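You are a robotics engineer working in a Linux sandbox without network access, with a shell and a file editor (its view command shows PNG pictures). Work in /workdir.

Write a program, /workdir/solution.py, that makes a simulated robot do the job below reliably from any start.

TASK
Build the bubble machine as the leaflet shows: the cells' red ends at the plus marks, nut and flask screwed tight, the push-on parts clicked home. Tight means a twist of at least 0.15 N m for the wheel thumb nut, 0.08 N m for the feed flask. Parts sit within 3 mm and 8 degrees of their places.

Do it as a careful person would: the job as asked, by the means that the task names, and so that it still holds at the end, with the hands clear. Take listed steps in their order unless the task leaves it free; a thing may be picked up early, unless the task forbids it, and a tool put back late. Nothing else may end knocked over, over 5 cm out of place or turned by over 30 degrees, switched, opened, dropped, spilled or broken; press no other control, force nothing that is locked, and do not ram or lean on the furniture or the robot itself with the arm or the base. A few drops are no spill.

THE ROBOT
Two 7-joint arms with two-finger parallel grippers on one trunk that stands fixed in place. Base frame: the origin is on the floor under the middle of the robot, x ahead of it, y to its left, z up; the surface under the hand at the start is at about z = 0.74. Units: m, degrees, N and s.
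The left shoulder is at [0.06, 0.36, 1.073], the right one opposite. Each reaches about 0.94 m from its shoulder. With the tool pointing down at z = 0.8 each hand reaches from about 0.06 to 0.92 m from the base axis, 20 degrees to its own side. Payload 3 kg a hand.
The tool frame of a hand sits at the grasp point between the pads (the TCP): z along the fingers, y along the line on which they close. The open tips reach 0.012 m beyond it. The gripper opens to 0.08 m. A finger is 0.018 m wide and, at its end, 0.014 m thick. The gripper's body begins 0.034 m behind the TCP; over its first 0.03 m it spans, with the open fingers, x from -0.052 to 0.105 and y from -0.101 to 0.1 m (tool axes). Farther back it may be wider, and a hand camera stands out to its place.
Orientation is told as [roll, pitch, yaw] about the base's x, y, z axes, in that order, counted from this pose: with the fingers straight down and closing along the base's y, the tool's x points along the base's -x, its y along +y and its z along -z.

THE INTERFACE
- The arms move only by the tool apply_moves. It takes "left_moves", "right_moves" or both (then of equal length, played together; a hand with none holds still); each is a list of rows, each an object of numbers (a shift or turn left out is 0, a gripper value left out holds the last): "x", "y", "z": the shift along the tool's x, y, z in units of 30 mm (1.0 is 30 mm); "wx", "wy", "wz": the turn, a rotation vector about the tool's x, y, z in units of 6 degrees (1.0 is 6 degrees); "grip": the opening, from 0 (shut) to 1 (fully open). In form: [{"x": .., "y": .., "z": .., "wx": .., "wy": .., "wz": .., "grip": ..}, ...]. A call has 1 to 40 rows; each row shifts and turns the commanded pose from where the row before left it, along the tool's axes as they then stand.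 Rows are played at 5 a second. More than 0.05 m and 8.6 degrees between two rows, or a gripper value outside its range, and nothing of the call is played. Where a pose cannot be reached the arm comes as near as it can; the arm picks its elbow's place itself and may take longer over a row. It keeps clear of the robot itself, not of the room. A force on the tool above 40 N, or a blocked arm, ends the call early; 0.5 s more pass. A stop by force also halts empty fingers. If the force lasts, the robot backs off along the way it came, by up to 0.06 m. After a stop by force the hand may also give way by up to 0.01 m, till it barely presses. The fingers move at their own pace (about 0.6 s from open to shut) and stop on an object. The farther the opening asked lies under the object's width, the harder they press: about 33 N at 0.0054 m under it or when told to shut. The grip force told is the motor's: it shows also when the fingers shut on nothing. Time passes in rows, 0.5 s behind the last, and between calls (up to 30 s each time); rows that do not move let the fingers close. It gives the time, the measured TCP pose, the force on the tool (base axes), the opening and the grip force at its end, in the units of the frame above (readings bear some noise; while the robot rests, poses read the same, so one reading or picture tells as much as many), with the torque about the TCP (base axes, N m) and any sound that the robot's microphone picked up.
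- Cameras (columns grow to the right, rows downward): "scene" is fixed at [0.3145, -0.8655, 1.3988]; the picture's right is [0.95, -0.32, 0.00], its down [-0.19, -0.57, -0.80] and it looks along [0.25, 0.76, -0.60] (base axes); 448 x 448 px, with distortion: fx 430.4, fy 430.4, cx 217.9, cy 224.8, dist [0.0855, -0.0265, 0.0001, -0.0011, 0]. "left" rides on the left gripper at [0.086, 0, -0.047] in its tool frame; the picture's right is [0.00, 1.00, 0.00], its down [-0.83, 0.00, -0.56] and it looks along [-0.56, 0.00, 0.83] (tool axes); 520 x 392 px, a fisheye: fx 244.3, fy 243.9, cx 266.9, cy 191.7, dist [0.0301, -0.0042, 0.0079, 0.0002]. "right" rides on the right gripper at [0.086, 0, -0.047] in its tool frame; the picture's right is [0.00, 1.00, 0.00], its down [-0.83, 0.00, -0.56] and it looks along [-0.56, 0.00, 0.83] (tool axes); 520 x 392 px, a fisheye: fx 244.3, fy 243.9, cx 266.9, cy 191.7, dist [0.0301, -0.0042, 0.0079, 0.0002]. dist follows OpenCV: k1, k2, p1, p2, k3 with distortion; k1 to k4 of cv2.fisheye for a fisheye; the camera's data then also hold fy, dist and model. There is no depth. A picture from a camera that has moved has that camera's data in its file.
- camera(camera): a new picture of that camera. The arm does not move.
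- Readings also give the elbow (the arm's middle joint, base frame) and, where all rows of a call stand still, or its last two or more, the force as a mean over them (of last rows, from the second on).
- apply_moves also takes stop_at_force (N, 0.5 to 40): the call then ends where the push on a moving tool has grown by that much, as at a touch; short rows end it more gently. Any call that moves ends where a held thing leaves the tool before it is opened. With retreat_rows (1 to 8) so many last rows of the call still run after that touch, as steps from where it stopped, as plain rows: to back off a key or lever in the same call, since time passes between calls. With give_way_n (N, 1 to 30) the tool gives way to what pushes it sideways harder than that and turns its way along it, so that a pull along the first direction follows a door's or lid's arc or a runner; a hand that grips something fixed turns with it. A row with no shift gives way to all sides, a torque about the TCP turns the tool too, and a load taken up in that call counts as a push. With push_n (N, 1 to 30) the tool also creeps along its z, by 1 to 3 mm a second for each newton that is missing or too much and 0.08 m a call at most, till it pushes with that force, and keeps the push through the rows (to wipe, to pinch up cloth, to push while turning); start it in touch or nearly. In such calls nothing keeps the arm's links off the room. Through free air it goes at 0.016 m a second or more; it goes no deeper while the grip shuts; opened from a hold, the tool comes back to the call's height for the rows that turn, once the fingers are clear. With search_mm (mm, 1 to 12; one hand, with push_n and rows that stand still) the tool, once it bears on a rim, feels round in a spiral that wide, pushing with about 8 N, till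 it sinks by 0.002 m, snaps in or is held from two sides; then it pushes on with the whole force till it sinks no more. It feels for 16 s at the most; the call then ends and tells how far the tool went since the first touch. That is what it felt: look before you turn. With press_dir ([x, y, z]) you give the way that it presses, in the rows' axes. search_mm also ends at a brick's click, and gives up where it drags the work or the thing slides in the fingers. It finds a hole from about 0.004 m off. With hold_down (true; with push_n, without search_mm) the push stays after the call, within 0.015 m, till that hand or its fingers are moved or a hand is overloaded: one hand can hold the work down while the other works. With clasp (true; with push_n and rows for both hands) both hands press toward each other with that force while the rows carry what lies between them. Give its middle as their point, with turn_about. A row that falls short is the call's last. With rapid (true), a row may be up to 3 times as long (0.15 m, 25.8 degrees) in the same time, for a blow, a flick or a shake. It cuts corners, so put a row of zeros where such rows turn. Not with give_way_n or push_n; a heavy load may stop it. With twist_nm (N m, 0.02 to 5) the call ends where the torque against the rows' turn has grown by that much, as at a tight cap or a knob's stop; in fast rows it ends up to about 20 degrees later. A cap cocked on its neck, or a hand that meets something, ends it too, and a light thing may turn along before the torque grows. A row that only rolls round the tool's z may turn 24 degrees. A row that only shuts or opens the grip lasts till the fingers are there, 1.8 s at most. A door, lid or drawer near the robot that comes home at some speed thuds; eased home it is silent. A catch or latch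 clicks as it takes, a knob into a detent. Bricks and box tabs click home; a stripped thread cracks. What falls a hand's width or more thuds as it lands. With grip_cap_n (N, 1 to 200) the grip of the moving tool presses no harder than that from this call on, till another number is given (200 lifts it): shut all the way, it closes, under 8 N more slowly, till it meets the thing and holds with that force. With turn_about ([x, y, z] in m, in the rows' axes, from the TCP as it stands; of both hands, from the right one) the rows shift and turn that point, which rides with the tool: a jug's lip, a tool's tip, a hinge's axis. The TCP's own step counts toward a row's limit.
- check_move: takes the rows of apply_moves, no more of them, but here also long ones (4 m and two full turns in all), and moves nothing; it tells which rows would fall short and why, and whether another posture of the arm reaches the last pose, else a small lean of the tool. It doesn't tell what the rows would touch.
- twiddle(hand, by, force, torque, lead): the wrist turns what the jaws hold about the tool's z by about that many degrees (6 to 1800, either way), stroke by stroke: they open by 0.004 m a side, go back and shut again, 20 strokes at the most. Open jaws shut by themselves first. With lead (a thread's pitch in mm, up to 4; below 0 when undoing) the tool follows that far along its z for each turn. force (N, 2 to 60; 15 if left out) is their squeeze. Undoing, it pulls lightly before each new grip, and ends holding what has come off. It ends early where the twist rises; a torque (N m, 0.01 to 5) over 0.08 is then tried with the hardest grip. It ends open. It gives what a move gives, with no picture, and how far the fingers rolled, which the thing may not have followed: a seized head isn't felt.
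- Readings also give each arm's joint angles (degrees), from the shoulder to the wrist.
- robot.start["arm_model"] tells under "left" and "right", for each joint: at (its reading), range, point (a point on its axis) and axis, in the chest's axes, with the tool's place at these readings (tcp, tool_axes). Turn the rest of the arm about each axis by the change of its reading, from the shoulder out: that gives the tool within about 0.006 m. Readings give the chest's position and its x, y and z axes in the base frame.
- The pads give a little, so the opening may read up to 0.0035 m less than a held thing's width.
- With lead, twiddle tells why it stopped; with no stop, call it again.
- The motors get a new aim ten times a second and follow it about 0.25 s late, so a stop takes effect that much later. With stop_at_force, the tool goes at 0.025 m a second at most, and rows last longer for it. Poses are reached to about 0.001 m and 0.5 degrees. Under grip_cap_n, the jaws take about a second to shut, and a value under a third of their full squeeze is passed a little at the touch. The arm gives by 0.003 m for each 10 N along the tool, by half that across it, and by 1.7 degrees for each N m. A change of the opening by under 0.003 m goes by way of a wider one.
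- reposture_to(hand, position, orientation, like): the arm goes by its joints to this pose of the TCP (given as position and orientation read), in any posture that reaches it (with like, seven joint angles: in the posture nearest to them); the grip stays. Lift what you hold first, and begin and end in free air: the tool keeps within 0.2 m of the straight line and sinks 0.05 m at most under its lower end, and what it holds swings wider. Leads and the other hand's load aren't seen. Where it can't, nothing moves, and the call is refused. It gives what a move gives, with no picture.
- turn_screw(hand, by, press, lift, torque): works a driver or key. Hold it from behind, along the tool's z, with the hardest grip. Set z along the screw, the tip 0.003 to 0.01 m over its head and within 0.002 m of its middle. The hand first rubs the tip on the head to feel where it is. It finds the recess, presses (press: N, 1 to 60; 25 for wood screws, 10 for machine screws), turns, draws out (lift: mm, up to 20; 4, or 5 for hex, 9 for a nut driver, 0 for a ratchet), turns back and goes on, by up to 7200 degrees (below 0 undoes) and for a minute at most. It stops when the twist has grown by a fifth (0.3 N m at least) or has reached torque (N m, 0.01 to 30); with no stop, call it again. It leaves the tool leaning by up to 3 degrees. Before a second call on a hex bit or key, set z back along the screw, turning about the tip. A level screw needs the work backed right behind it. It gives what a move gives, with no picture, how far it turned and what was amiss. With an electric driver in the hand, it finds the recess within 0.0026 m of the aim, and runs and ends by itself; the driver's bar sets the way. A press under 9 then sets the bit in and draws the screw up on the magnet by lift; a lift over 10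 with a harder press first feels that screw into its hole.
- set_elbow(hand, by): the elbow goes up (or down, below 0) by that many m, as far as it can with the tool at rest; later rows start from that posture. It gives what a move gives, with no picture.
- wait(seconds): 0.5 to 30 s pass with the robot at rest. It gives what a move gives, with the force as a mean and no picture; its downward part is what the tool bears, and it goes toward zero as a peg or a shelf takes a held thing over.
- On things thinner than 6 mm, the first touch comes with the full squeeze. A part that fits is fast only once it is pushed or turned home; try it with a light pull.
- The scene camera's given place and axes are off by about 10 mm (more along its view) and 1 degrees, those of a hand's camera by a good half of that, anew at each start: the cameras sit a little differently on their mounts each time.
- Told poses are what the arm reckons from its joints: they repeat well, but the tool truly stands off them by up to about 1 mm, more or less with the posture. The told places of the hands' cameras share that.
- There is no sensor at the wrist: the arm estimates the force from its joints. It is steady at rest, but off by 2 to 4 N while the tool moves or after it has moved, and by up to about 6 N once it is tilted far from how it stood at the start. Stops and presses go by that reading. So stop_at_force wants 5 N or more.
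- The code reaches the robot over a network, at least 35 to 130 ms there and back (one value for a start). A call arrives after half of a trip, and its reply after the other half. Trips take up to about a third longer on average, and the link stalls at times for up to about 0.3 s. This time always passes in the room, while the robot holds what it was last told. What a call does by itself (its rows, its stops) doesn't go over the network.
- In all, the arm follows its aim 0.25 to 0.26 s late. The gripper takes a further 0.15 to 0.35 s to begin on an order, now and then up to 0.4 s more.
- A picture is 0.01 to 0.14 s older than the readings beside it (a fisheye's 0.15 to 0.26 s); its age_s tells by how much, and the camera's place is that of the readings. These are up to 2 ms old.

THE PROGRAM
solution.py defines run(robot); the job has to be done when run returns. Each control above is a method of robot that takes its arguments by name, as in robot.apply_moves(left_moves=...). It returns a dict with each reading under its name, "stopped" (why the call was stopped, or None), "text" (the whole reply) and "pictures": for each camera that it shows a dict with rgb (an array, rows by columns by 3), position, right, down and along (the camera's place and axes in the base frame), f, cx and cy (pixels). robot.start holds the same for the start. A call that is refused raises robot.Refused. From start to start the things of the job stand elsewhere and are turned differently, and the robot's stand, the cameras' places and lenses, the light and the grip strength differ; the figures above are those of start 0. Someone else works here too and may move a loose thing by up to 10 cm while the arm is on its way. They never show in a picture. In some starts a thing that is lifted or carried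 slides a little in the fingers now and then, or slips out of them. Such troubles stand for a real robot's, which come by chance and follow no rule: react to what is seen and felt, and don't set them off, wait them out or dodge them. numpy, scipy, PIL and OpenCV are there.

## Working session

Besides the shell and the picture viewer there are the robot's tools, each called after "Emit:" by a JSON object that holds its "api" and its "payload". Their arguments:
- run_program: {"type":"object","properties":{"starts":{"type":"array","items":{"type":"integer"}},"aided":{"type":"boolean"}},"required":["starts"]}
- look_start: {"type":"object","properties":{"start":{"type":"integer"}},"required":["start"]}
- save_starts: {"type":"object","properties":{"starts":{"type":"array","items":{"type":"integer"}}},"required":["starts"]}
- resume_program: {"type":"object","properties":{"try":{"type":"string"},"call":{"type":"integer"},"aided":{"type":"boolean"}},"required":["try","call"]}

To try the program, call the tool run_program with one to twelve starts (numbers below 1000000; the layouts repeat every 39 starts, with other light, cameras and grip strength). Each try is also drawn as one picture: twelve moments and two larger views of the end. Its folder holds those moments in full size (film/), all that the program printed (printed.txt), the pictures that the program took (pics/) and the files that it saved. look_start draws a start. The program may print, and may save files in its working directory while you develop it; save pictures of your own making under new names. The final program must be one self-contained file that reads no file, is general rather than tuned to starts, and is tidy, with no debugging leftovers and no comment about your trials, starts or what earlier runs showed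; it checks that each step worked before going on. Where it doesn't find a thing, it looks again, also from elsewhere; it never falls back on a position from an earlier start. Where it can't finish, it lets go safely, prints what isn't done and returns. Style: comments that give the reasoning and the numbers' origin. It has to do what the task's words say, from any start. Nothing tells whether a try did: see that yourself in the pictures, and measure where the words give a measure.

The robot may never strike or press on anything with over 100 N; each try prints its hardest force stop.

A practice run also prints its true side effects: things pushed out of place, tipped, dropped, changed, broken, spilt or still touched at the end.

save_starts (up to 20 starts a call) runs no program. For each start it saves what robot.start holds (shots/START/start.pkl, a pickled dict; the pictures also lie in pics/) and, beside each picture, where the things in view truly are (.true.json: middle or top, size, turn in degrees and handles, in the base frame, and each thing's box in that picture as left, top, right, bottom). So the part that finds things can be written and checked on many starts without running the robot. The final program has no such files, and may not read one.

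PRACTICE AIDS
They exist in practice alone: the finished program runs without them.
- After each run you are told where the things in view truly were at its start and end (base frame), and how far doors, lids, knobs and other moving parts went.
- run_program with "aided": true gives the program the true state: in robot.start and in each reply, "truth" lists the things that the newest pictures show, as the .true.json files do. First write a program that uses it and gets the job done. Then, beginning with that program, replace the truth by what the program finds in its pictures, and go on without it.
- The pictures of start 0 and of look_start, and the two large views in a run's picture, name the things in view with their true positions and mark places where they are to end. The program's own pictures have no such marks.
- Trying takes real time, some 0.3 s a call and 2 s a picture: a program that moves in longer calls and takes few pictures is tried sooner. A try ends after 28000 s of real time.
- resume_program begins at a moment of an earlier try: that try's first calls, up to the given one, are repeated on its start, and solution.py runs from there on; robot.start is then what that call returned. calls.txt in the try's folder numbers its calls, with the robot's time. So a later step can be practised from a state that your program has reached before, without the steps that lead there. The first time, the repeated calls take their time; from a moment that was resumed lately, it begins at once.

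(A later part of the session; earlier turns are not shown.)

View /workdir/v/a.png

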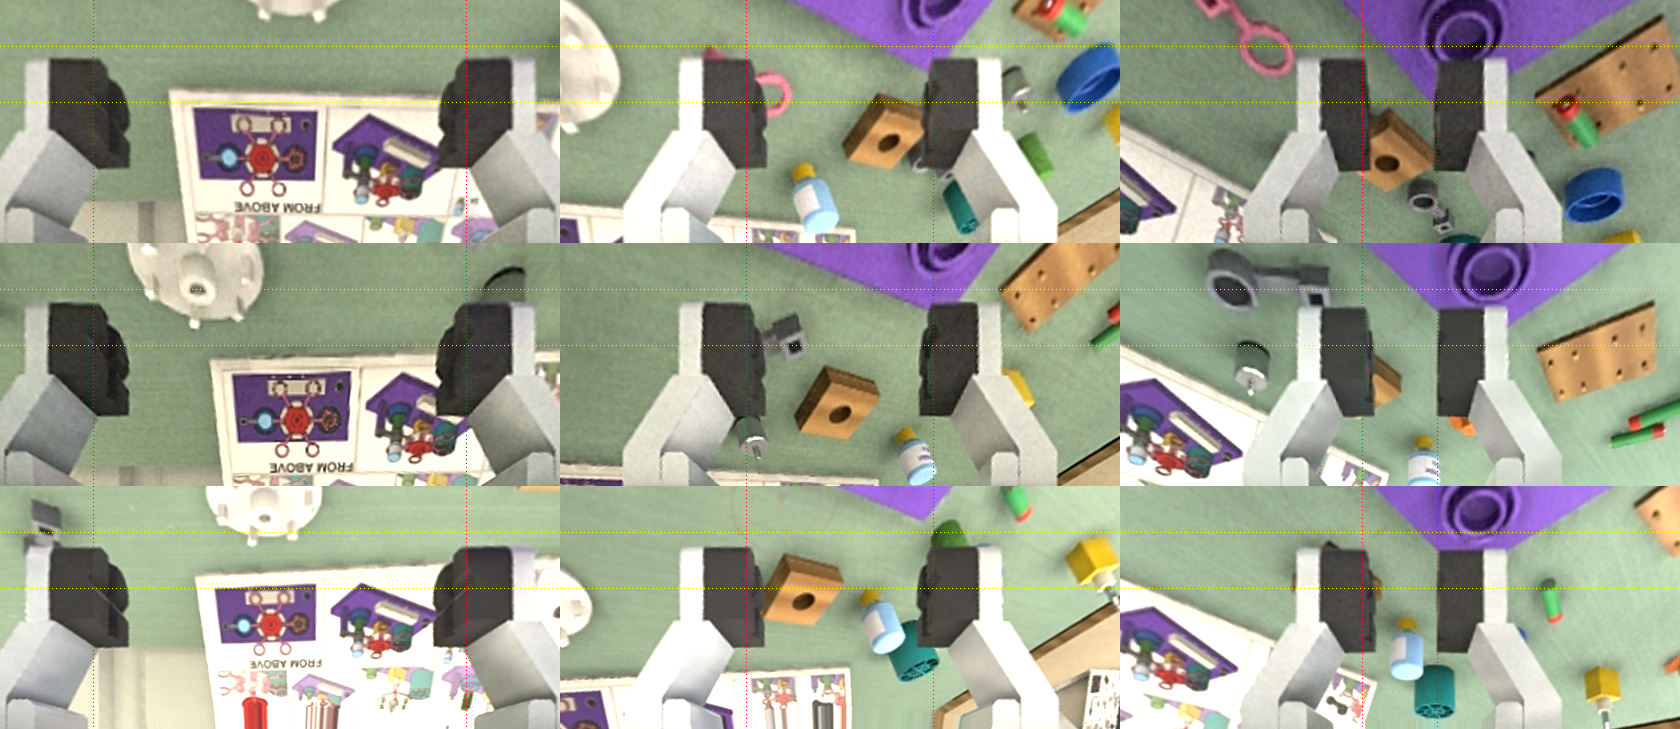

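```bash
cd /workdir && ls -la . src dev && wc -l src/* && cat src/00_head.py src/10_geometry.py src/20_shapes.py
```

```text
.:
total 64
drwxr-xr-x  9 agent agent  4096 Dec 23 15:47 .
drwxr-xr-x 22 root  root   4096 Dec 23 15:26 ..
drwxr-xr-x  3 agent agent  4096 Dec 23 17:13 dev
drwxr-xr-x  2 agent agent  4096 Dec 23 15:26 pics
drwxr-xr-x 11 agent agent  4096 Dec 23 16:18 runs
drwxr-xr-x 41 agent agent  4096 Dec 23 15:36 shots
-rw-r--r--  1 agent agent 24907 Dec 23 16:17 solution.py
drwxr-xr-x  2 agent agent  4096 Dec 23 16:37 src
drwxr-xr-x  3 agent agent  4096 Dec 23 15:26 start0
drwxr-xr-x  2 agent agent  4096 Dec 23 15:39 v

dev:
total 160
drwxr-xr-x 3 agent agent  4096 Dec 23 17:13 .
drwxr-xr-x 9 agent agent  4096 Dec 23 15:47 ..
-rw-r--r-- 1 agent agent   278 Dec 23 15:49 L004r.pkl
-rw-r--r-- 1 agent agent   278 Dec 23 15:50 L004r2.pkl
-rw-r--r-- 1 agent agent  1942 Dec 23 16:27 a5.py
-rw-r--r-- 1 agent agent  2027 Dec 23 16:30 a6.py
-rw-r--r-- 1 agent agent   984 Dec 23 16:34 a7.py
-rw-r--r-- 1 agent agent  1302 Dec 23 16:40 a8.py
-rw-r--r-- 1 agent agent  1080 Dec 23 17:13 a9.py
-rw-r--r-- 1 agent agent  1151 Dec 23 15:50 based.pkl
-rw-r--r-- 1 agent agent   383 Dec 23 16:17 build.py
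-rw-r--r-- 1 agent agent   624 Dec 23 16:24 cache_005_start16.pkl
-rw-r--r-- 1 agent agent   624 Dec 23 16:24 cache_005_start23.pkl
-rw-r--r-- 1 agent agent   624 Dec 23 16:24 cache_005_start3.pkl
-rw-r--r-- 1 agent agent   624 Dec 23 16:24 cache_005_start33.pkl
-rw-r--r-- 1 agent agent   624 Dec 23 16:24 cache_005_start8.pkl
-rw-r--r-- 1 agent agent   624 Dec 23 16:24 cache_005_start9.pkl
-rw-r--r-- 1 agent agent   491 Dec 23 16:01 cal4.pkl
-rw-r--r-- 1 agent agent  1741 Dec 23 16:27 cal5.py
-rw-r--r-- 1 agent agent  2302 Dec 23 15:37 cam.py
-rw-r--r-- 1 agent agent 21958 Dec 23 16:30 found5.pkl
-rw-r--r-- 1 agent agent   318 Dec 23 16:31 lib.py
-rw-r--r-- 1 agent agent   706 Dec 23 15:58 logs.py
-rw-r--r-- 1 agent agent  2132 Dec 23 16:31 m5.py
-rw-r--r-- 1 agent agent  3979 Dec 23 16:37 meas.py
-rw-r--r-- 1 agent agent   856 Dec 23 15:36 mont.py
drwxr-xr-x 2 agent agent  4096 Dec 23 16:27 old
-rw-r--r-- 1 agent agent 22693 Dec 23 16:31 parts5.pkl
-rw-r--r-- 1 agent agent   590 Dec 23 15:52 rec.py
-rw-r--r-- 1 agent agent  1789 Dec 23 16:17 x_probe.py

src:
total 88
drwxr-xr-x 2 agent agent 4096 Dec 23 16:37 .
drwxr-xr-x 9 agent agent 4096 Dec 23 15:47 ..
-rw-r--r-- 1 agent agent  174 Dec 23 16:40 00_head.py
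-rw-r--r-- 1 agent agent 2112 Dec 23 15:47 10_geometry.py
-rw-r--r-- 1 agent agent 8402 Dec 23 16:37 20_shapes.py
-rw-r--r-- 1 agent agent 1034 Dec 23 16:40 30_paints.py
-rw-r--r-- 1 agent agent 5287 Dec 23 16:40 35_models.py
-rw-r--r-- 1 agent agent 3294 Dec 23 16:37 37_kinds.py
-rw-r--r-- 1 agent agent 9497 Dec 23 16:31 40_view.py
-rw-r--r-- 1 agent agent 6139 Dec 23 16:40 45_fit.py
-rw-r--r-- 1 agent agent 5852 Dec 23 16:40 47_find.py
-rw-r--r-- 1 agent agent 4349 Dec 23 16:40 50_bench.py
-rw-r--r-- 1 agent agent 4642 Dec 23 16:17 60_hand.py
    9 src/00_head.py
   77 src/10_geometry.py
  155 src/20_shapes.py
   22 src/30_paints.py
   79 src/35_models.py
   51 src/37_kinds.py
  173 src/40_view.py
  109 src/45_fit.py
  112 src/47_find.py
   82 src/50_bench.py
  101 src/60_hand.py
  970 total
import dataclasses
import functools
import itertools
import math

import cv2
import numpy as np
from scipy.spatial import KDTree
from scipy.spatial.transform import Rotation
# ---------------------------------------------------------------- geometry

MM = 0.001
UP = np.array([0.0, 0.0, 1.0])
HAND_DOWN = np.diag([-1.0, 1.0, -1.0])      # the tool's axes at roll = pitch = yaw = 0


def frame(at=(0, 0, 0), axes=None):
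    """A pose as a 4 x 4 matrix."""
    pose = np.eye(4)
    pose[:3, 3] = at
    if axes is not None:
        pose[:3, :3] = axes
    return pose


def turn(axis, degrees):
    """The rotation by so many degrees about "x", "y" or "z"."""
    i = "xyz".index(axis)
    j, k = (i + 1) % 3, (i + 2) % 3
    c, s = math.cos(math.radians(degrees)), math.sin(math.radians(degrees))
    matrix = np.eye(3)
    matrix[j, j], matrix[j, k], matrix[k, j], matrix[k, k] = c, -s, s, c
    return matrix


def upright(x, y, z, yaw=0.0):
    return frame((x, y, z), turn("z", yaw))


def inverse(pose):
    return frame(-pose[:3, :3].T @ pose[:3, 3], pose[:3, :3].T)


def carry(pose, points):
    """Points given in the frame of a pose, told in the frame outside it."""
    return np.asarray(points) @ pose[:3, :3].T + pose[:3, 3]


def shifted(pose, by):
    return frame(pose[:3, 3] + by, pose[:3, :3])


def raised(pose, height):
    return shifted(pose, height * UP)


def nudge(step):
    """The pose for six numbers: a shift and a rotation vector."""
    return frame(step[:3], Rotation.from_rotvec(step[3:6]).as_matrix())


def twist_of(pose):
    return np.r_[pose[:3, 3], Rotation.from_matrix(pose[:3, :3]).as_rotvec()]


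def gap(a, b):
    """How far two poses are apart: metres and degrees."""
    cosine = (np.trace(a[:3, :3].T @ b[:3, :3]) - 1) / 2
    return float(np.linalg.norm(a[:3, 3] - b[:3, 3])), math.degrees(math.acos(min(1.0, max(-1.0, cosine))))


def yaw_of(pose):
    return math.degrees(math.atan2(pose[1, 0], pose[0, 0]))


def lean_of(pose):
    return math.degrees(math.acos(min(1.0, max(-1.0, pose[2, 2]))))


def wrap(degrees, period=360.0):
    return (degrees + period / 2) % period - period / 2


def unit(vectors):
    vectors = np.asarray(vectors, float)
    return vectors / np.maximum(np.linalg.norm(vectors, axis=-1, keepdims=True), 1e-12)
# ---------------------------------------------------------------- shapes

def block(paint, x, y, z, yaw=0.0, roll=0.0):
    """A box, given by its (low, high) spans in mm; it rolls about its own middle and yaws about the origin."""
    spans = np.array([x, y, z], float) * MM
    return dict(paint=paint, half=(spans[:, 1] - spans[:, 0]) / 2,
                middle=turn("z", yaw) @ spans.mean(axis=1), axes=turn("z", yaw) @ turn("x", roll))


def lathe(paint, outline, x=0.0, y=0.0):
    """A turned piece: a closed outline of (radius, height) in mm about an upright axis through x, y."""
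    return dict(paint=paint, outline=np.array(outline, float) * MM, axis=np.array([x, y, 0.0]) * MM)


def rod(paint, radius, low, high, x=0.0, y=0.0):
    return lathe(paint, [(0, low), (radius, low), (radius, high), (0, high)], x, y)


def tube(paint, bore, radius, low, high, x=0.0, y=0.0):
    return lathe(paint, [(bore, low), (radius, low), (radius, high), (bore, high)], x, y)


def square_tube(paint, inner, outer, low, high, x=0.0, y=0.0):
    """Four walls; inner and outer are the half widths along x and y."""
    z = (low, high)
    return ([block(paint, sorted((x + s * inner[0], x + s * outer[0])), (y - outer[1], y + outer[1]), z)
             for s in (-1, 1)]
            + [block(paint, (x - inner[0], x + inner[0]), sorted((y + s * inner[1], y + s * outer[1])), z)
               for s in (-1, 1)])


class Shape:
    """A rigid thing made of boxes and turned pieces: it can be hit by rays and lists its edges."""

    EDGE_STEP = 1.5 * MM        # about 3 px in a close look, so that neighbouring samples are independent

    def __init__(self, *pieces):
        self.boxes = [p for p in pieces if "half" in p]
        self.lathes = [p for p in pieces if "outline" in p]
        # A band is one side of an outline, swept about its axis: x, y, r0, z0, r1, z1.
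        bands, self.band_paints = [], []
        for piece in self.lathes:
            for a, b in zip(piece["outline"], np.roll(piece["outline"], -1, axis=0)):
                if a[0] > 0 or b[0] > 0:
                    bands.append([*piece["axis"][:2], *a, *b])
                    self.band_paints.append(piece["paint"])
        self.bands = np.array(bands).reshape(-1, 6)
        self.paints = [p["paint"] for p in self.boxes] + self.band_paints
        self.crease_points, self.crease_ways = self._creases()
        self.low, self.high = self.crease_points.min(axis=0), self.crease_points.max(axis=0)
        self.middle = (self.low + self.high) / 2
        self.radius = float(np.linalg.norm(self.crease_points - self.middle, axis=1).max()) + MM

    def _spread(self, length):
        count = max(2, int(length / self.EDGE_STEP + 0.37))
        return (np.arange(count) + 0.5) / count

    def _creases(self):
        points, ways = [], []
        for box in self.boxes:
            for i in range(3):
                along = 2 * self._spread(2 * box["half"][i]) - 1
                for signs in itertools.product((-1, 1), repeat=2):
                    local = np.tile(np.insert(np.array(signs, float), i, 0), (len(along), 1))
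                    local[:, i] = along
                    points.append(box["middle"] + (local * box["half"]) @ box["axes"].T)
                    ways.append(np.tile(box["axes"][:, i], (len(along), 1)))
        for piece in self.lathes:
            for radius, z in piece["outline"]:
                if radius > 0:
                    a = 2 * np.pi * self._spread(2 * np.pi * radius)
                    points.append(piece["axis"] + np.c_[radius * np.cos(a), radius * np.sin(a), np.full(len(a), z)])
                    ways.append(np.c_[-np.sin(a), np.cos(a), np.zeros(len(a))])
        return np.concatenate(points), np.concatenate(ways)

    def skin(self):
        """Points all over the surface, close enough that no finger fits between them."""
        step = max(5 * MM, self.radius / 22)

        def line(low, high):
            return np.linspace(low, high, math.ceil(abs(high - low) / step) + 1)

        points = []
        for box in self.boxes:
            grid = np.stack(np.meshgrid(*(line(-half, half) for half in box["half"])), axis=-1).reshape(-1, 3)
            points.append(box["middle"] + grid[(abs(grid) == box["half"]).any(axis=1)] @ box["axes"].T)
        for x, y, r0, z0, r1, z1 in self.bands:
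            for share in line(0, math.hypot(r1 - r0, z1 - z0))[:-1] / math.hypot(r1 - r0, z1 - z0):
                radius = r0 + share * (r1 - r0)
                a = np.linspace(0, 2 * np.pi, 4 * math.ceil(radius / (2.5 * MM)) + 2)[:-1]
                points.append(np.c_[x + radius * np.cos(a), y + radius * np.sin(a), np.full(len(a), z0 + share * (z1 - z0))])
        return np.concatenate(points)

    def edges(self, eye):
        """Points and directions of all creases, and of the round sides' outlines as seen from the eye."""
        points, ways = [self.crease_points], [self.crease_ways]
        for x, y, r0, z0, r1, z1 in self.bands:
            if abs(z1 - z0) < MM:
                continue
            away = math.hypot(eye[0] - x, eye[1] - y)
            radius_at_eye = r0 + (r1 - r0) * (eye[2] - z0) / (z1 - z0)
            if away <= abs(radius_at_eye):
                continue
            share = self._spread(abs(z1 - z0))[:, None]
            for side in (-1, 1):
                a = math.atan2(eye[1] - y, eye[0] - x) + side * math.acos(radius_at_eye / away)
                start = np.array([x + r0 * math.cos(a), y + r0 * math.sin(a), z0])
                end = np.array([x + r1 * math.cos(a), y + r1 * math.sin(a), z1])
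                points.append(start + share * (end - start))
                ways.append(np.tile(unit(end - start), (len(share), 1)))
        return np.concatenate(points), np.concatenate(ways)

    def cast(self, eye, rays):
        """For unit rays from the eye: the distance to the first hit, the piece hit and its normal."""
        depth, piece, normal = np.full(len(rays), np.inf), np.full(len(rays), -1), np.zeros((len(rays), 3))

        def aimed_at(middle, radius):
            to = middle - eye
            return np.flatnonzero(rays @ to >= math.sqrt(to @ to - radius ** 2) if to @ to > radius ** 2
                                  else np.ones(len(rays), bool))

        def keep(which, t, index, normals):
            nearer = (t > 0) & (t < depth[which])
            depth[which[nearer]], piece[which[nearer]], normal[which[nearer]] = t[nearer], index, normals[nearer]

        with np.errstate(divide="ignore", invalid="ignore"):
            for index, box in enumerate(self.boxes):
                which = aimed_at(box["middle"], np.linalg.norm(box["half"]))
                if len(which):
                    start, way = (eye - box["middle"]) @ box["axes"], rays[which] @ box["axes"]
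                    a, b = (-box["half"] - start) / way, (box["half"] - start) / way
                    enter, leave = np.minimum(a, b), np.maximum(a, b).min(axis=1)
                    keep(which, np.where(enter.max(axis=1) < leave, enter.max(axis=1), -1), index,
                         box["axes"].T[enter.argmax(axis=1)])
            for index, (x, y, r0, z0, r1, z1) in enumerate(self.bands, len(self.boxes)):
                which = aimed_at(np.array([x, y, (z0 + z1) / 2]), math.hypot(max(r0, r1), (z1 - z0) / 2))
                if not len(which):
                    continue
                start, way = eye - (x, y, z0), rays[which]
                if z0 == z1:
                    t = -start[2] / way[:, 2]
                    r = np.hypot(start[0] + t * way[:, 0], start[1] + t * way[:, 1])
                    keep(which, np.where((r - r0) * (r - r1) <= 0, t, -1), index, np.tile(UP, (len(which), 1)))
                    continue
                slope = (r1 - r0) / (z1 - z0)
                r = r0 + slope * start[2]
                a = way[:, 0] ** 2 + way[:, 1] ** 2 - (slope * way[:, 2]) ** 2
                b = way[:, :2] @ start[:2] - r * slope * way[:, 2]
                root = np.sqrt(b * b - a * (start[:2] @ start[:2] - r * r))
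                for t in ((-b - root) / a, (-b + root) / a):
                    hit = start + t[:, None] * way
                    keep(which, np.where(hit[:, 2] * (hit[:, 2] - (z1 - z0)) <= 0, t, -1), index,
                         unit(np.c_[unit(hit[:, :2]), np.full(len(t), -slope)]))
        return depth, piece, normal
```

```bash
cd /workdir && cat src/30_paints.py src/35_models.py src/37_kinds.py
```

```text
# Colours as the logarithm of red, green and blue over those of the table top, read off the parts' upper faces; then
# by how much a face may be darker and lighter than that.
PAINTS = {
    "table": (0.0, 0.0, 0.0, 1.0, 0.6),
    "black": (-0.53, -0.64, -0.5, 1.0, 0.25),
    "blue": (-0.98, -0.47, 0.22, 1.2, 0.35),
    "green": (-0.45, 0.1, -0.31, 0.65, 0.35),
    "grey": (-0.08, -0.18, -0.01, 0.9, 0.35),
    "label": (0.52, 0.44, 0.64, 0.6, 0.35),
    "mirror": (-0.42, -0.44, -0.42, 0.5, 0.2),        # bright metal that shows the table
    "olive": (-0.15, 0.14, -0.41, 0.95, 0.3),
    "orange": (0.43, -0.31, -0.87, 0.8, 0.4),
    "pink": (0.46, -0.12, 0.19, 0.95, 0.3),
    "purple": (-0.02, -0.48, 0.35, 0.8, 0.3),
    "red": (0.45, -0.8, -0.79, 0.85, 0.45),
    "sky": (0.32, 0.41, 0.73, 0.5, 0.3),
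    "steel": (0.16, 0.05, 0.17, 0.6, 0.8),
    "teal": (-1.0, -0.15, -0.03, 1.2, 0.35),
    "white": (0.62, 0.48, 0.59, 0.65, 0.45),
    "wood": (0.3, -0.08, -0.32, 1.0, 0.35),
    "yellow": (0.58, 0.28, -0.9, 0.75, 0.4),
}
# ---------------------------------------------------------------- the kit
# Sizes are in mm, measured by fitting these models to close pictures. A part's frame sits in the middle of its
# underside, or under its socket. The base's x runs toward the post; the wheel's row and the cells' row lie along it.

DECK = 19.0                                 # the top of the base's plate
WHEEL_ROW, CELL_ROW = 25.0, -43.1
MOTOR_AT, GEARBOX_AT, DISH_AT, POST_AT, KNOB_AT = -87.0, -11.6, 63.6, 115.9, -110.3
CELLS_AT = (-44.9, 21.5)
PIN_CIRCLE = 32.0                           # the radius on which the hub's six pins stand
CUP_AT = POST_AT - DISH_AT                  # the arm reaches from the post to over the wick


def base_shape():
    pieces = [block("purple", (-133.5, 133.5), (-70, 70), (5, DECK)),
              block("purple", (POST_AT - 8, POST_AT + 8), (WHEEL_ROW - 8, WHEEL_ROW + 8), (DECK, 91.5)),
              block("purple", (POST_AT - 4, POST_AT + 4), (WHEEL_ROW - 4, WHEEL_ROW + 4), (91.5, 104.5)),
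              tube("purple", 12.6, 15.9, DECK, DECK + 12, MOTOR_AT, WHEEL_ROW),
              tube("purple", 20.9, 24.6, DECK, DECK + 8, MOTOR_AT, WHEEL_ROW),
              tube("purple", 27, 29.3, DECK, DECK + 5.5, DISH_AT, WHEEL_ROW),
              *square_tube("purple", (18.6, 12.6), (21.5, 15.5), DECK, DECK + 12, GEARBOX_AT, WHEEL_ROW),
              rod("steel", 3, DECK, DECK + 11.6, KNOB_AT, CELL_ROW)]
    print_z = (DECK, DECK + 0.1)
    for x in CELLS_AT:
        pieces.append(block("white", (x + 16.6, x + 19), (-69, -59), print_z))          # the upright of the plus
        for s in (-1, 1):
            pieces.append(block("white", (x + s * 17.8 - 5, x + s * 17.8 + 5), (-65.2, -62.8), print_z))
            pieces.append(block("purple", sorted((x + s * 26.1, x + s * 28.5)), (CELL_ROW - 12.4, CELL_ROW + 12.4),
                                (DECK, DECK + 12)))
            pieces += [block("purple", sorted((x + s * 17, x + s * 23)),
                             sorted((CELL_ROW + t * 7.85, CELL_ROW + t * 10.25)), (DECK, DECK + 7.7)) for t in (-1, 1)]
    return Shape(*pieces)


def bossed_disc(paint, bore, radius, thickness, boss, height):
    return lathe(paint, [(bore, 0), (radius, 0), (radius, thickness), (boss, thickness), (boss, height), (bore, height)])


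SHAPES = {
    "base": base_shape(),
    "plate": Shape(block("purple", (-133.5, 133.5), (-70, 70), (5, DECK))),
    "cell": Shape(rod("green", 7, 0, 39.2), rod("red", 7, 39.2, 48.6)),
    "knob": Shape(lathe("black", [(0, 0), (10, 0), (10, 7), (11, 8), (11, 17), (10, 18), (0, 18)])),
    "cover": Shape(block("white", (-65.2, 65.2), (-15.8, 15.8), (0, 20))),
    "gearbox": Shape(block("yellow", (-18, 18), (-12, 12), (0, 40)), rod("white", 9, 40, 57), rod("mirror", 4, 57, 75),
                     rod("mirror", 3, 75, 91)),
    "motor": Shape(rod("black", 12, 0, 4), rod("mirror", 12, 4, 24), rod("steel", 11.6, 24, 25.3),
                   rod("steel", 2, 25.3, 38)),
    "fan": Shape(rod("orange", 7.9, 0, 24),
                 *[block("orange", (7, 21.8), (-7.2, 7.2), (5.9, 7.3), yaw=72 * k, roll=32) for k in range(5)]),
    "dish": Shape(lathe("blue", [(0, 0), (26, 0), (26, 26), (23.5, 26), (23.5, 3), (16.9, 3), (16.9, 13.5),
                                 (13.7, 13.5), (13.7, 3), (0, 3)])),
    "duct": Shape(rod("teal", 28.3, 0, 56.5)),
    "wick": Shape(rod("olive", 13, 0, 52)),
    "hub": Shape(bossed_disc("white", 4.3, 41, 4.5, 10.8, 18),
                 *[block("white", (PIN_CIRCLE - 3, PIN_CIRCLE + 3), (-3, 3), (4.5, 16.5), yaw=60 * k) for k in range(6)]),
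    "wand": Shape(*square_tube("pink", (3.4, 3.4), (6.9, 6.9), 0, 14), block("pink", (6.9, 26.8), (-2.8, 2.8), (0, 4)),
                  tube("pink", 12, 16.6, 0, 4, 43.1)),
    "nut": Shape(bossed_disc("red", 3, 29.25, 3.5, 13.5, 17.5)),
    "arm": Shape(*square_tube("grey", (4.4, 4.4), (8.9, 8.9), 0, 15.8), block("grey", (8.9, 38), (-5.8, 5.8), (0, 7.7)),
                 lathe("grey", [(2, 0), (14.7, 0), (14.7, 16), (10.5, 16), (10.5, 4), (2, 4)], CUP_AT)),
    "flask": Shape(rod("yellow", 9, 0, 15.3), tube("label", 17, 17.1, 29, 53.5),
                   lathe("sky", [(0, 15.3), (10, 15.3), (15, 21), (17, 24), (17, 58.5), (15.5, 60), (0, 60)])),
    "stand": Shape(block("wood", (-28, 28), (-28, 28), (0, 18))),
    "rack": Shape(block("wood", (-40, 40), (-35, 35), (0, 6))),
    # An A3 sheet that leans back by 24 degrees; its frame sits under the middle of its foot, with y to the back.
    "leaflet": Shape(block("white", (-217.5, 217.5), (62, 64), (-13.4, 296.6), roll=-24)),
}


@functools.cache
def gripper_shape(opening):
    """The gripper in the tool's frame, at an opening in mm, a little larger than pictures and touch show it."""
    pieces = [block("white", (-23, 23), (-104, 104), (-66, -34)), block("white", (-32, 32), (-104, 104), (-105, -66)),
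              block("black", (-53, -28), (-17, 17), (-80, -44))]
    for s in (-1, 1):
        for paint, half, inner, outer, z in (("black", 9.5, 0, 14.5, (-10, 12)), ("white", 10, 4, 19, (-10, -2)),
                                             ("white", 11, 4, 27, (-34, -10))):
            pieces.append(block(paint, (-half, half), sorted((s * (opening / 2 + inner), s * (opening / 2 + outer))), z))
    return Shape(*pieces)
@dataclasses.dataclass(frozen=True)
class Kind:
    """What the robot knows of one sort of part. Lengths are in mm, in the part's frame."""

    name: str
    paint: str                  # the paint to look for first
    repeat: float               # it looks and fits the same after this turn about its z; 0 for a round part
    rests: tuple                # the ways it may lie, as turns from upright; it is mounted the first way
    grip: tuple = (0, 0, 0)     # where the TCP goes to mount it
    width: float = 0.0          # what the fingers then close on
    across: tuple = ()          # the yaws of the tool that suit the grip; none for a round hold
    squeeze: float = 30.0       # N
    depth: float = 0.0          # how far it slides home from where it first meets its socket


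UPRIGHT, ON_SIDE, ON_FLANK, UPSIDE_DOWN = ("y", 0), ("y", 90), ("x", 90), ("y", 180)
# The fingertips reach 12 mm beyond the TCP, so each grip is high enough for them to clear what lies below.
KINDS = {
    "cell": Kind("battery cell", "green", 0, (ON_SIDE, UPRIGHT), (-6.5, 0, 24.3), 14, depth=12),
    "knob": Kind("speed knob", "black", 0, (UPRIGHT, ON_SIDE), (0, 0, 15), 22, depth=11.6),
    "cover": Kind("battery cover", "white", 180, (UPRIGHT, ON_FLANK), (0, 0, 16), 31.6, (0, 180), depth=14),
    "gearbox": Kind("wheel gearbox", "yellow", 180, (UPRIGHT, ON_SIDE, ON_FLANK), (0, 0, 59), 18, depth=12),
    "motor": Kind("fan motor", "steel", 0, (UPRIGHT, ON_SIDE), (0, 0, 26), 24, depth=12),
    "fan": Kind("fan", "orange", 72, (UPRIGHT, ("y", 122)), (0, 0, 25.5), 15.8, depth=13),
    "dish": Kind("drip dish", "blue", 0, (UPRIGHT, UPSIDE_DOWN, ON_SIDE), (0, 0, 24), 52, depth=5.5),
    "duct": Kind("air duct", "teal", 0, (UPRIGHT, ON_SIDE), (0, 0, 50), 56.6, depth=8),
    "wick": Kind("foam wick", "olive", 0, (UPRIGHT, ON_SIDE), (0, 0, 48), 26, squeeze=6, depth=10.5),
    "hub": Kind("wheel hub", "white", 60, (UPRIGHT, UPSIDE_DOWN), (0, 0, 19), 21.6, (0, 60, 120, 180, 240, 300),
                depth=34),
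    "wand": Kind("bubble wand", "pink", 360, (UPRIGHT, ("y", 169), ("x", 50), ("x", -50)), (3, 0, 14), 13.8, (0, 180),
                 depth=12),
    "nut": Kind("wheel thumb nut", "red", 0, (UPRIGHT, UPSIDE_DOWN, ("y", 138)), (0, 0, 17.5), 27, depth=16),
    "arm": Kind("feed arm", "grey", 360, (UPRIGHT, UPSIDE_DOWN, ON_FLANK, ("x", -90)), (0, 0, 14), 17.8, (0, 180),
                depth=13),
    "flask": Kind("feed flask", "sky", 0, (UPRIGHT, ON_SIDE, UPSIDE_DOWN), (0, 0, 50), 34, depth=12),
    "stand": Kind("flask stand", "wood", 90, (UPRIGHT,)),
    "rack": Kind("cell rack", "wood", 180, (UPRIGHT,)),
}


def resting(kind, way, x, y, yaw):
    """The pose of a thing that lies on the table in one of its ways, with its middle over x, y."""
    shape, tipped = SHAPES[kind], frame(axes=turn(*way))
    middle, lowest = carry(tipped, shape.middle), carry(tipped, shape.crease_points)[:, 2].min()
    return upright(x, y, TABLE_Z, yaw) @ shifted(tipped, -np.array([middle[0], middle[1], lowest]))


def resting_poses(kind, ways, x, y):
    """All the poses that it may have there, 12 degrees apart."""
    return [resting(kind, way, x, y, yaw) for way in ways
            for yaw in range(0, int(KINDS[kind].repeat or 1) if way in (UPRIGHT, UPSIDE_DOWN) else 360, 12)]
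```

```bash
cd /workdir && cat src/40_view.py src/45_fit.py
```

```text
# ---------------------------------------------------------------- pictures

TABLE_Z = 0.74
CAMERA_MOUNT = frame((0.086, 0, -0.047), turn("z", 90) @ turn("x", -34.24))      # as told, in the tool's frame


class Lens:
    """The fisheye of a hand camera (OpenCV's model) and the way it sits on the tool."""

    def __init__(self, picture):
        self.focal = np.array([picture["f"], picture["fy"]], float)
        self.centre = np.array([picture["cx"], picture["cy"]], float)
        self.angles = np.linspace(0, 1.6, 3201)
        self.radii = self.angles * np.polyval([*np.array(picture["dist"])[3::-1], 1.0], self.angles ** 2)
        self.error = np.eye(4)          # the true camera in the told camera's frame

    def project(self, local):
        off_axis = np.hypot(local[..., 0], local[..., 1]) + 1e-12
        radius = np.interp(np.arctan2(off_axis, local[..., 2]), self.angles, self.radii)
        return self.centre + self.focal * local[..., :2] * (radius / off_axis)[..., None]

    def rays(self, pixels):
        flat = (pixels - self.centre) / self.focal
        radius = np.linalg.norm(flat, axis=-1, keepdims=True) + 1e-12
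        angle = np.interp(radius, self.radii, self.angles)
        return np.concatenate([flat / radius * np.sin(angle), np.cos(angle)], axis=-1)


class View:
    """One picture of a hand camera, with the tool's pose and the gripper's opening at that time."""

    def __init__(self, picture, lens, tool, opening):
        self.lens, self.tool, self.opening = lens, tool, opening
        self.rgb = np.asarray(picture["rgb"], np.float32)
        self.told = tool @ CAMERA_MOUNT
        self.gripper = (gripper_shape(round(opening / MM)), tool)

    @property
    def pose(self):
        return self.told @ self.lens.error

    @property
    def eye(self):
        return self.pose[:3, 3]

    def project(self, points):
        return self.lens.project(carry(inverse(self.pose), points))

    def rays(self, pixels):
        return self.lens.rays(pixels) @ self.pose[:3, :3].T

    def shows(self, pixels, margin=4):
        """Whether pixels lie in the picture and inside the lens's circle (1.12 rad off the axis)."""
        size = np.array(self.rgb.shape[1::-1])
        return (((pixels > margin) & (pixels < size - 1 - margin)).all(axis=-1)
                & (np.linalg.norm((pixels - self.lens.centre) / self.lens.focal, axis=-1) < 1.12))

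    def sample(self, pixels, image=None):
        grid = np.asarray(pixels, np.float32).reshape(len(pixels), -1, 2)
        values = cv2.remap(self.rgb if image is None else image, grid, None, cv2.INTER_CUBIC,
                           borderMode=cv2.BORDER_REPLICATE)
        return values.reshape(np.shape(pixels)[:-1] + (-1,))

    def tones(self):
        """Log colours over those of the table top nearby, which takes out exposure, colour cast and uneven light."""
        logs = np.log(cv2.GaussianBlur(self.rgb, (0, 0), 0.7) + 6)
        red, blue = logs[..., 0] - logs[..., 1], logs[..., 2] - logs[..., 1]
        # The table is the commonest pale green.
        counts, *bounds = np.histogram2d(red.ravel(), blue.ravel(), 35, [[-0.35, 0], [-0.42, -0.07]])
        peak = np.unravel_index(cv2.GaussianBlur(counts, (0, 0), 1.5).argmax(), counts.shape)
        weight = np.exp(-((red - bounds[0][peak[0]]) ** 2 + (blue - bounds[1][peak[1]]) ** 2) / (2 * 0.04 ** 2))
        sums = np.dstack([logs * weight[..., None], weight]).astype(np.float32)
        small = cv2.GaussianBlur(cv2.resize(sums, None, fx=0.25, fy=0.25, interpolation=cv2.INTER_AREA), (0, 0), 5)
        sums = cv2.resize(small, sums.shape[1::-1]) + 0.05 * sums.mean(axis=(0, 1))
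        return logs - sums[..., :3] / sums[..., 3:]


def likeness(tones, paint):
    """How much tones look like a paint, from 0 to 1.

    Blur mixes a paint with the table and gloss whitens it, so its hue may be paler than the given one. Its
    brightness has wide limits, since it changes with the way a face is turned.
    """
    *colour, darker, lighter = PAINTS[paint]
    hue, level = np.array(colour, np.float32) - np.float32(np.mean(colour)), np.mean(colour)
    brightness = tones.mean(axis=-1)
    hues, strength = tones - brightness[..., None], float(np.linalg.norm(hue))
    share = np.clip(hues @ hue / max(strength ** 2, 1e-9), 0.7, 1.3)
    miss = ((hues - share[..., None] * hue) ** 2).sum(axis=-1) / (0.035 + 0.11 * strength) ** 2
    miss += ((brightness - np.clip(brightness, level - darker, level + lighter)) / 0.15) ** 2
    return 1 / (1 + miss ** 2)


def cast_scene(bodies, eye, rays):
    """What rays meet among (shape, pose) bodies on the table: distance, body, colour and the face's normal."""
    with np.errstate(divide="ignore"):
        depth = np.where(rays[:, 2] < 0, (TABLE_Z - 3 * MM - eye[2]) / rays[:, 2], np.inf)
    owner, colour, normal = np.full(len(rays), -1), np.zeros((len(rays), 3)), np.tile(UP, (len(rays), 1))
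    for index, (shape, pose) in enumerate(bodies):
        to = carry(pose, shape.middle) - eye
        reach = to @ to - shape.radius ** 2
        which = np.flatnonzero(rays @ to >= math.sqrt(reach)) if reach > 0 else np.arange(len(rays))
        if len(which):
            t, piece, n = shape.cast(carry(inverse(pose), eye), rays[which] @ pose[:3, :3])
            nearer = t < depth[which]
            which = which[nearer]
            depth[which], owner[which], normal[which] = t[nearer], index, n[nearer] @ pose[:3, :3].T
            colour[which] = np.array([PAINTS[p][:3] for p in shape.paints])[piece[nearer]]
    return depth, owner, colour, normal


def hue_first(log_colour):
    """Log colours with the brightness cut to a quarter, since shade changes it far more than the hue."""
    return log_colour - 0.75 * log_colour.mean(axis=-1, keepdims=True)


class Edges:
    """The visible edges of one body in one view, and where the picture shows them."""

    def __init__(self, view, shape, pose, others=()):
        eye = view.eye
        points, ways = shape.edges(carry(inverse(pose), eye))
        world = carry(pose, points)
        pixels = view.project(world)
        along = view.project(world + MM * ways @ pose[:3, :3].T) - pixels
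        bodies = [(shape, pose), view.gripper, *others]
        distance = np.linalg.norm(world - eye, axis=1)
        seen = np.flatnonzero(view.shows(pixels) & (np.linalg.norm(along, axis=1) > 0.15))
        seen = seen[cast_scene(bodies, eye, unit(world[seen] - eye))[0] > distance[seen] - 0.3 * MM]
        across = unit(along[seen]) @ np.array([[0.0, 1.0], [-1.0, 0.0]])
        sides = [cast_scene(bodies, eye, view.rays(pixels[seen] + s * across)) for s in (-0.8, 0.8)]
        (depth_a, owner_a, colour_a, normal_a), (depth_b, owner_b, colour_b, normal_b) = sides
        # Light comes mostly from above: upright faces are darker, and so is what lies deeper behind an edge.
        shade = 0.45 * (abs(normal_b[:, 2]) - abs(normal_a[:, 2]))
        self.plain = (colour_a == colour_b).all(axis=1)
        behind = np.clip((np.minimum(depth_a, 9) - np.minimum(depth_b, 9)) / (3 * MM), -1, 1)
        shade += np.where(self.plain & (abs(behind) == 1), 0.25 * behind, 0)
        expected = hue_first(colour_b - colour_a + shade[:, None])
        keep = (np.linalg.norm(expected, axis=1) > 0.06) & (owner_a != 1) & (owner_b != 1)
        self.view, self.points, self.pixels = view, points[seen][keep], pixels[seen][keep]
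        self.index = seen[keep]
        self.across, self.expected, self.plain = across[keep], expected[keep], self.plain[keep]
        self.found, self.trust = self.pixels, np.zeros(len(self.pixels))

    def search(self, pose, reach):
        """Looks across each edge, up to reach pixels from where the pose puts it, for the expected step."""
        if not len(self.points):
            return
        pixels = self.view.project(carry(pose, self.points))
        steps = np.arange(-reach - 2, reach + 2.01, 0.5)
        line = pixels[:, None] + steps[:, None] * self.across[:, None]
        along = self.across[:, None, ::-1] * (0.8, -0.8)
        profile = np.maximum(self.view.sample(np.stack([line - along, line, line + along], axis=2)).mean(axis=2), 0)
        slope = np.linalg.norm(profile[:, 2:] - profile[:, :-2], axis=2)[:, 2:-2]
        logs = hue_first(np.log(profile + 10))
        agree = np.einsum("nsc,nc->ns", logs[:, 6:] - logs[:, :-6], self.expected)
        agree = np.clip(1.6 * agree / (self.expected ** 2).sum(axis=1, keepdims=True), 0, 1)[:, 1:-1]
        left, middle, right = slope[:, :-2], slope[:, 1:-1], slope[:, 2:]
        steps = steps[4:-4]
        merit = (agree ** 2 * np.sqrt(middle) * ((middle >= left) & (middle > right))
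                 * np.exp(-0.5 * (steps / reach) ** 2))
        best = np.arange(len(merit)), merit.argmax(axis=1)
        bend = np.minimum(left[best] - 2 * middle[best] + right[best], -1e-6)
        offset = steps[best[1]] + np.clip(0.25 * (left[best] - right[best]) / bend, -0.25, 0.25)
        self.found = pixels + offset[:, None] * self.across
        self.trust = (agree[best] * np.clip(middle[best] / 12, 0, 1) * (merit[best] > 0)
                      * np.where(self.plain, 0.3 * (reach < 3), 1.0))

    def misses(self, pose, camera=None):
        """How many pixels each edge lies from the step found for it."""
        to_camera = inverse(self.view.pose if camera is None else camera) @ pose
        return ((self.view.lens.project(carry(to_camera, self.points)) - self.found) * self.across).sum(axis=1)
# ---------------------------------------------------------------- finding and measuring

FLAT = (0, 1, 5)            # the freedoms of a thing that lies on the table: x, y and yaw
ALL_SIX = (0, 1, 2, 3, 4, 5)


class Patch:
    """A level square of the scene as one view shows it, on a grid that all views share."""

    def __init__(self, view, middle, cells, step, hiding=()):
        line = np.arange(-cells, cells + 1) * step
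        self.points = middle + np.stack([*np.meshgrid(line, line, indexing="ij"), np.zeros((len(line),) * 2)], axis=-1)
        self.eye, self.rays = view.eye, unit(self.points - view.eye)
        pixels = view.project(self.points)
        self.tones = view.sample(pixels, view.tones)
        self.depth, owner, *_ = (values.reshape(pixels.shape[:2] + values.shape[1:]) for values in
                                 cast_scene([view.gripper, *hiding], self.eye, self.rays.reshape(-1, 3)))
        self.depth[owner < 0] = np.inf
        self.seen = view.shows(pixels) & (owner != 0)
        self.table = likeness(self.tones, "table")


def match(views, shape, poses, span, hiding=()):
    """Slides each of some poses over the table by up to span and returns the best (score, pose).

    The score is the share of the outline's inside that has the shape's paints, less what shows bare table there and
    what spills over into a rim around it: near 1 for a true find, under a half for a false one.
    """
    step = max(1.2 * MM, shape.radius / 28)
    middle = np.mean([carry(pose, shape.middle) for pose in poses], axis=0)
    height = max(np.ptp(carry(pose, shape.crease_points)[:, 2]) for pose in poses)
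    slide, paints = math.ceil(span / step), sorted(set(shape.paints) - {"mirror"})
    codes = np.array([paints.index(paint) if paint in paints else -1 for paint in shape.paints] + [-1])
    gains = np.zeros((len(poses), 2 * slide + 1, 2 * slide + 1))
    areas, whole = np.zeros_like(gains), np.zeros(len(poses))
    for view in views:
        slant = min(2.0, np.linalg.norm((middle - view.eye)[:2]) / abs(view.eye[2] - middle[2]))
        patch = Patch(view, middle, math.ceil((shape.radius + 0.6 * height * slant) / step) + 4 + slide, step, hiding)
        inner = (slice(slide, -slide or None),) * 2
        likes = [likeness(patch.tones, paint) for paint in paints]
        own = np.max(likes, axis=0)
        layers = np.dstack([*(0.7 * like + 0.3 * own - patch.table for like in likes), -own, np.ones_like(own)])
        layers = (layers * patch.seen[..., None]).astype(np.float32)
        rays = patch.rays[inner]
        for i, pose in enumerate(poses):
            depth, piece, _ = shape.cast(carry(inverse(pose), patch.eye), rays.reshape(-1, 3) @ pose[:3, :3])
            code = codes[piece].reshape(rays.shape[:2])
            away = cv2.distanceTransform((piece < 0).reshape(code.shape).astype(np.uint8), cv2.DIST_L2, 3)
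            whole[i] = max(whole[i], (code >= 0).sum())
            code[depth.reshape(code.shape) > patch.depth[inner] + MM] = -1
            masks = [*(code == k for k in range(len(paints))), (away > 1.5) & (away < 4), code >= 0]
            sums = [cv2.matchTemplate(layers[..., k], mask.astype(np.float32), cv2.TM_CCORR)
                    for k, mask in enumerate(masks)]
            gains[i] += sum(sums[:-1])
            areas[i] += sums[-1]
    # Less than half an outline seen, in all the views together, is too little to go by.
    scores = gains / np.maximum(areas, 0.5 * whole[:, None, None] + 1)
    i, x, y = np.unravel_index(scores.argmax(), scores.shape)
    return float(scores[i, x, y]), shifted(poses[i], np.array([x - slide, y - slide, 0]) * step)


def slopes(function, count, step=1e-6):
    """The derivatives of a function of so many numbers at zero, as columns, and its value there."""
    value = function(np.zeros(count))
    return np.column_stack([(function(step * way) - value) / step for way in np.eye(count)]), value


def robust_step(jacobian, misses, trust, reach, stiffness, offset):
    """The least-squares step that ignores stray edges; stiffness and offset describe what was known before."""
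    step = np.zeros(jacobian.shape[1])
    for scale in (1, 1, 0.7, 0.7, 0.5, 0.5):
        weight = trust / (1 + ((misses + jacobian @ step) / max(0.6, scale * reach / 2)) ** 2) ** 2
        normal = jacobian.T @ (jacobian * weight[:, None]) + np.diag(stiffness ** 2)
        step = -np.linalg.solve(normal, jacobian.T @ (weight * misses) + stiffness ** 2 * offset)
    return step


def fit(views, shape, pose, free=FLAT, others=(), reaches=(5, 3, 2, 2), axes=None, doubt=(0.02, 0.3)):
    """Moves a pose till the shape's edges lie on those in the views. Returns it and the share of edges that agree.

    It shifts along and turns about the chosen ones of the given axes (else the room's), through the shape's middle.
    doubt is how far the first pose may be off, in m and rad.
    """
    pivot = frame(carry(pose, shape.middle), axes)
    local, free, total = inverse(pivot) @ pose, list(free), np.zeros(len(free))
    stiffness = np.broadcast_to(1 / np.array(doubt, float).reshape(2, -1), (2, 3)).ravel()[free]

    def moved(step):
        six = np.zeros(6)
        six[free] = total + step
        return pivot @ nudge(six) @ local

    for turn_number, reach in enumerate(reaches):
        pose = moved(0)
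        if turn_number % 2 == 0:
            edges = [Edges(view, shape, pose, others) for view in views]
        for edge in edges:
            edge.search(pose, reach)
        trust = np.concatenate([edge.trust for edge in edges])
        jacobian, misses = slopes(lambda step: np.concatenate([edge.misses(moved(step)) for edge in edges]), len(free))
        total += robust_step(jacobian, misses, trust, reach, stiffness, total)
    pose = moved(0)
    return pose, agreement(edges, pose)


def agreement(edges, pose, plain=False):
    """The share of the edges between two colours, or of all, that were found within a pixel of where they belong."""
    hits = np.concatenate([((abs(e.misses(pose)) < 1) & (e.trust > 0.15))[~e.plain | plain] for e in edges])
    return float(hits.sum() / max(len(hits), 20))
```

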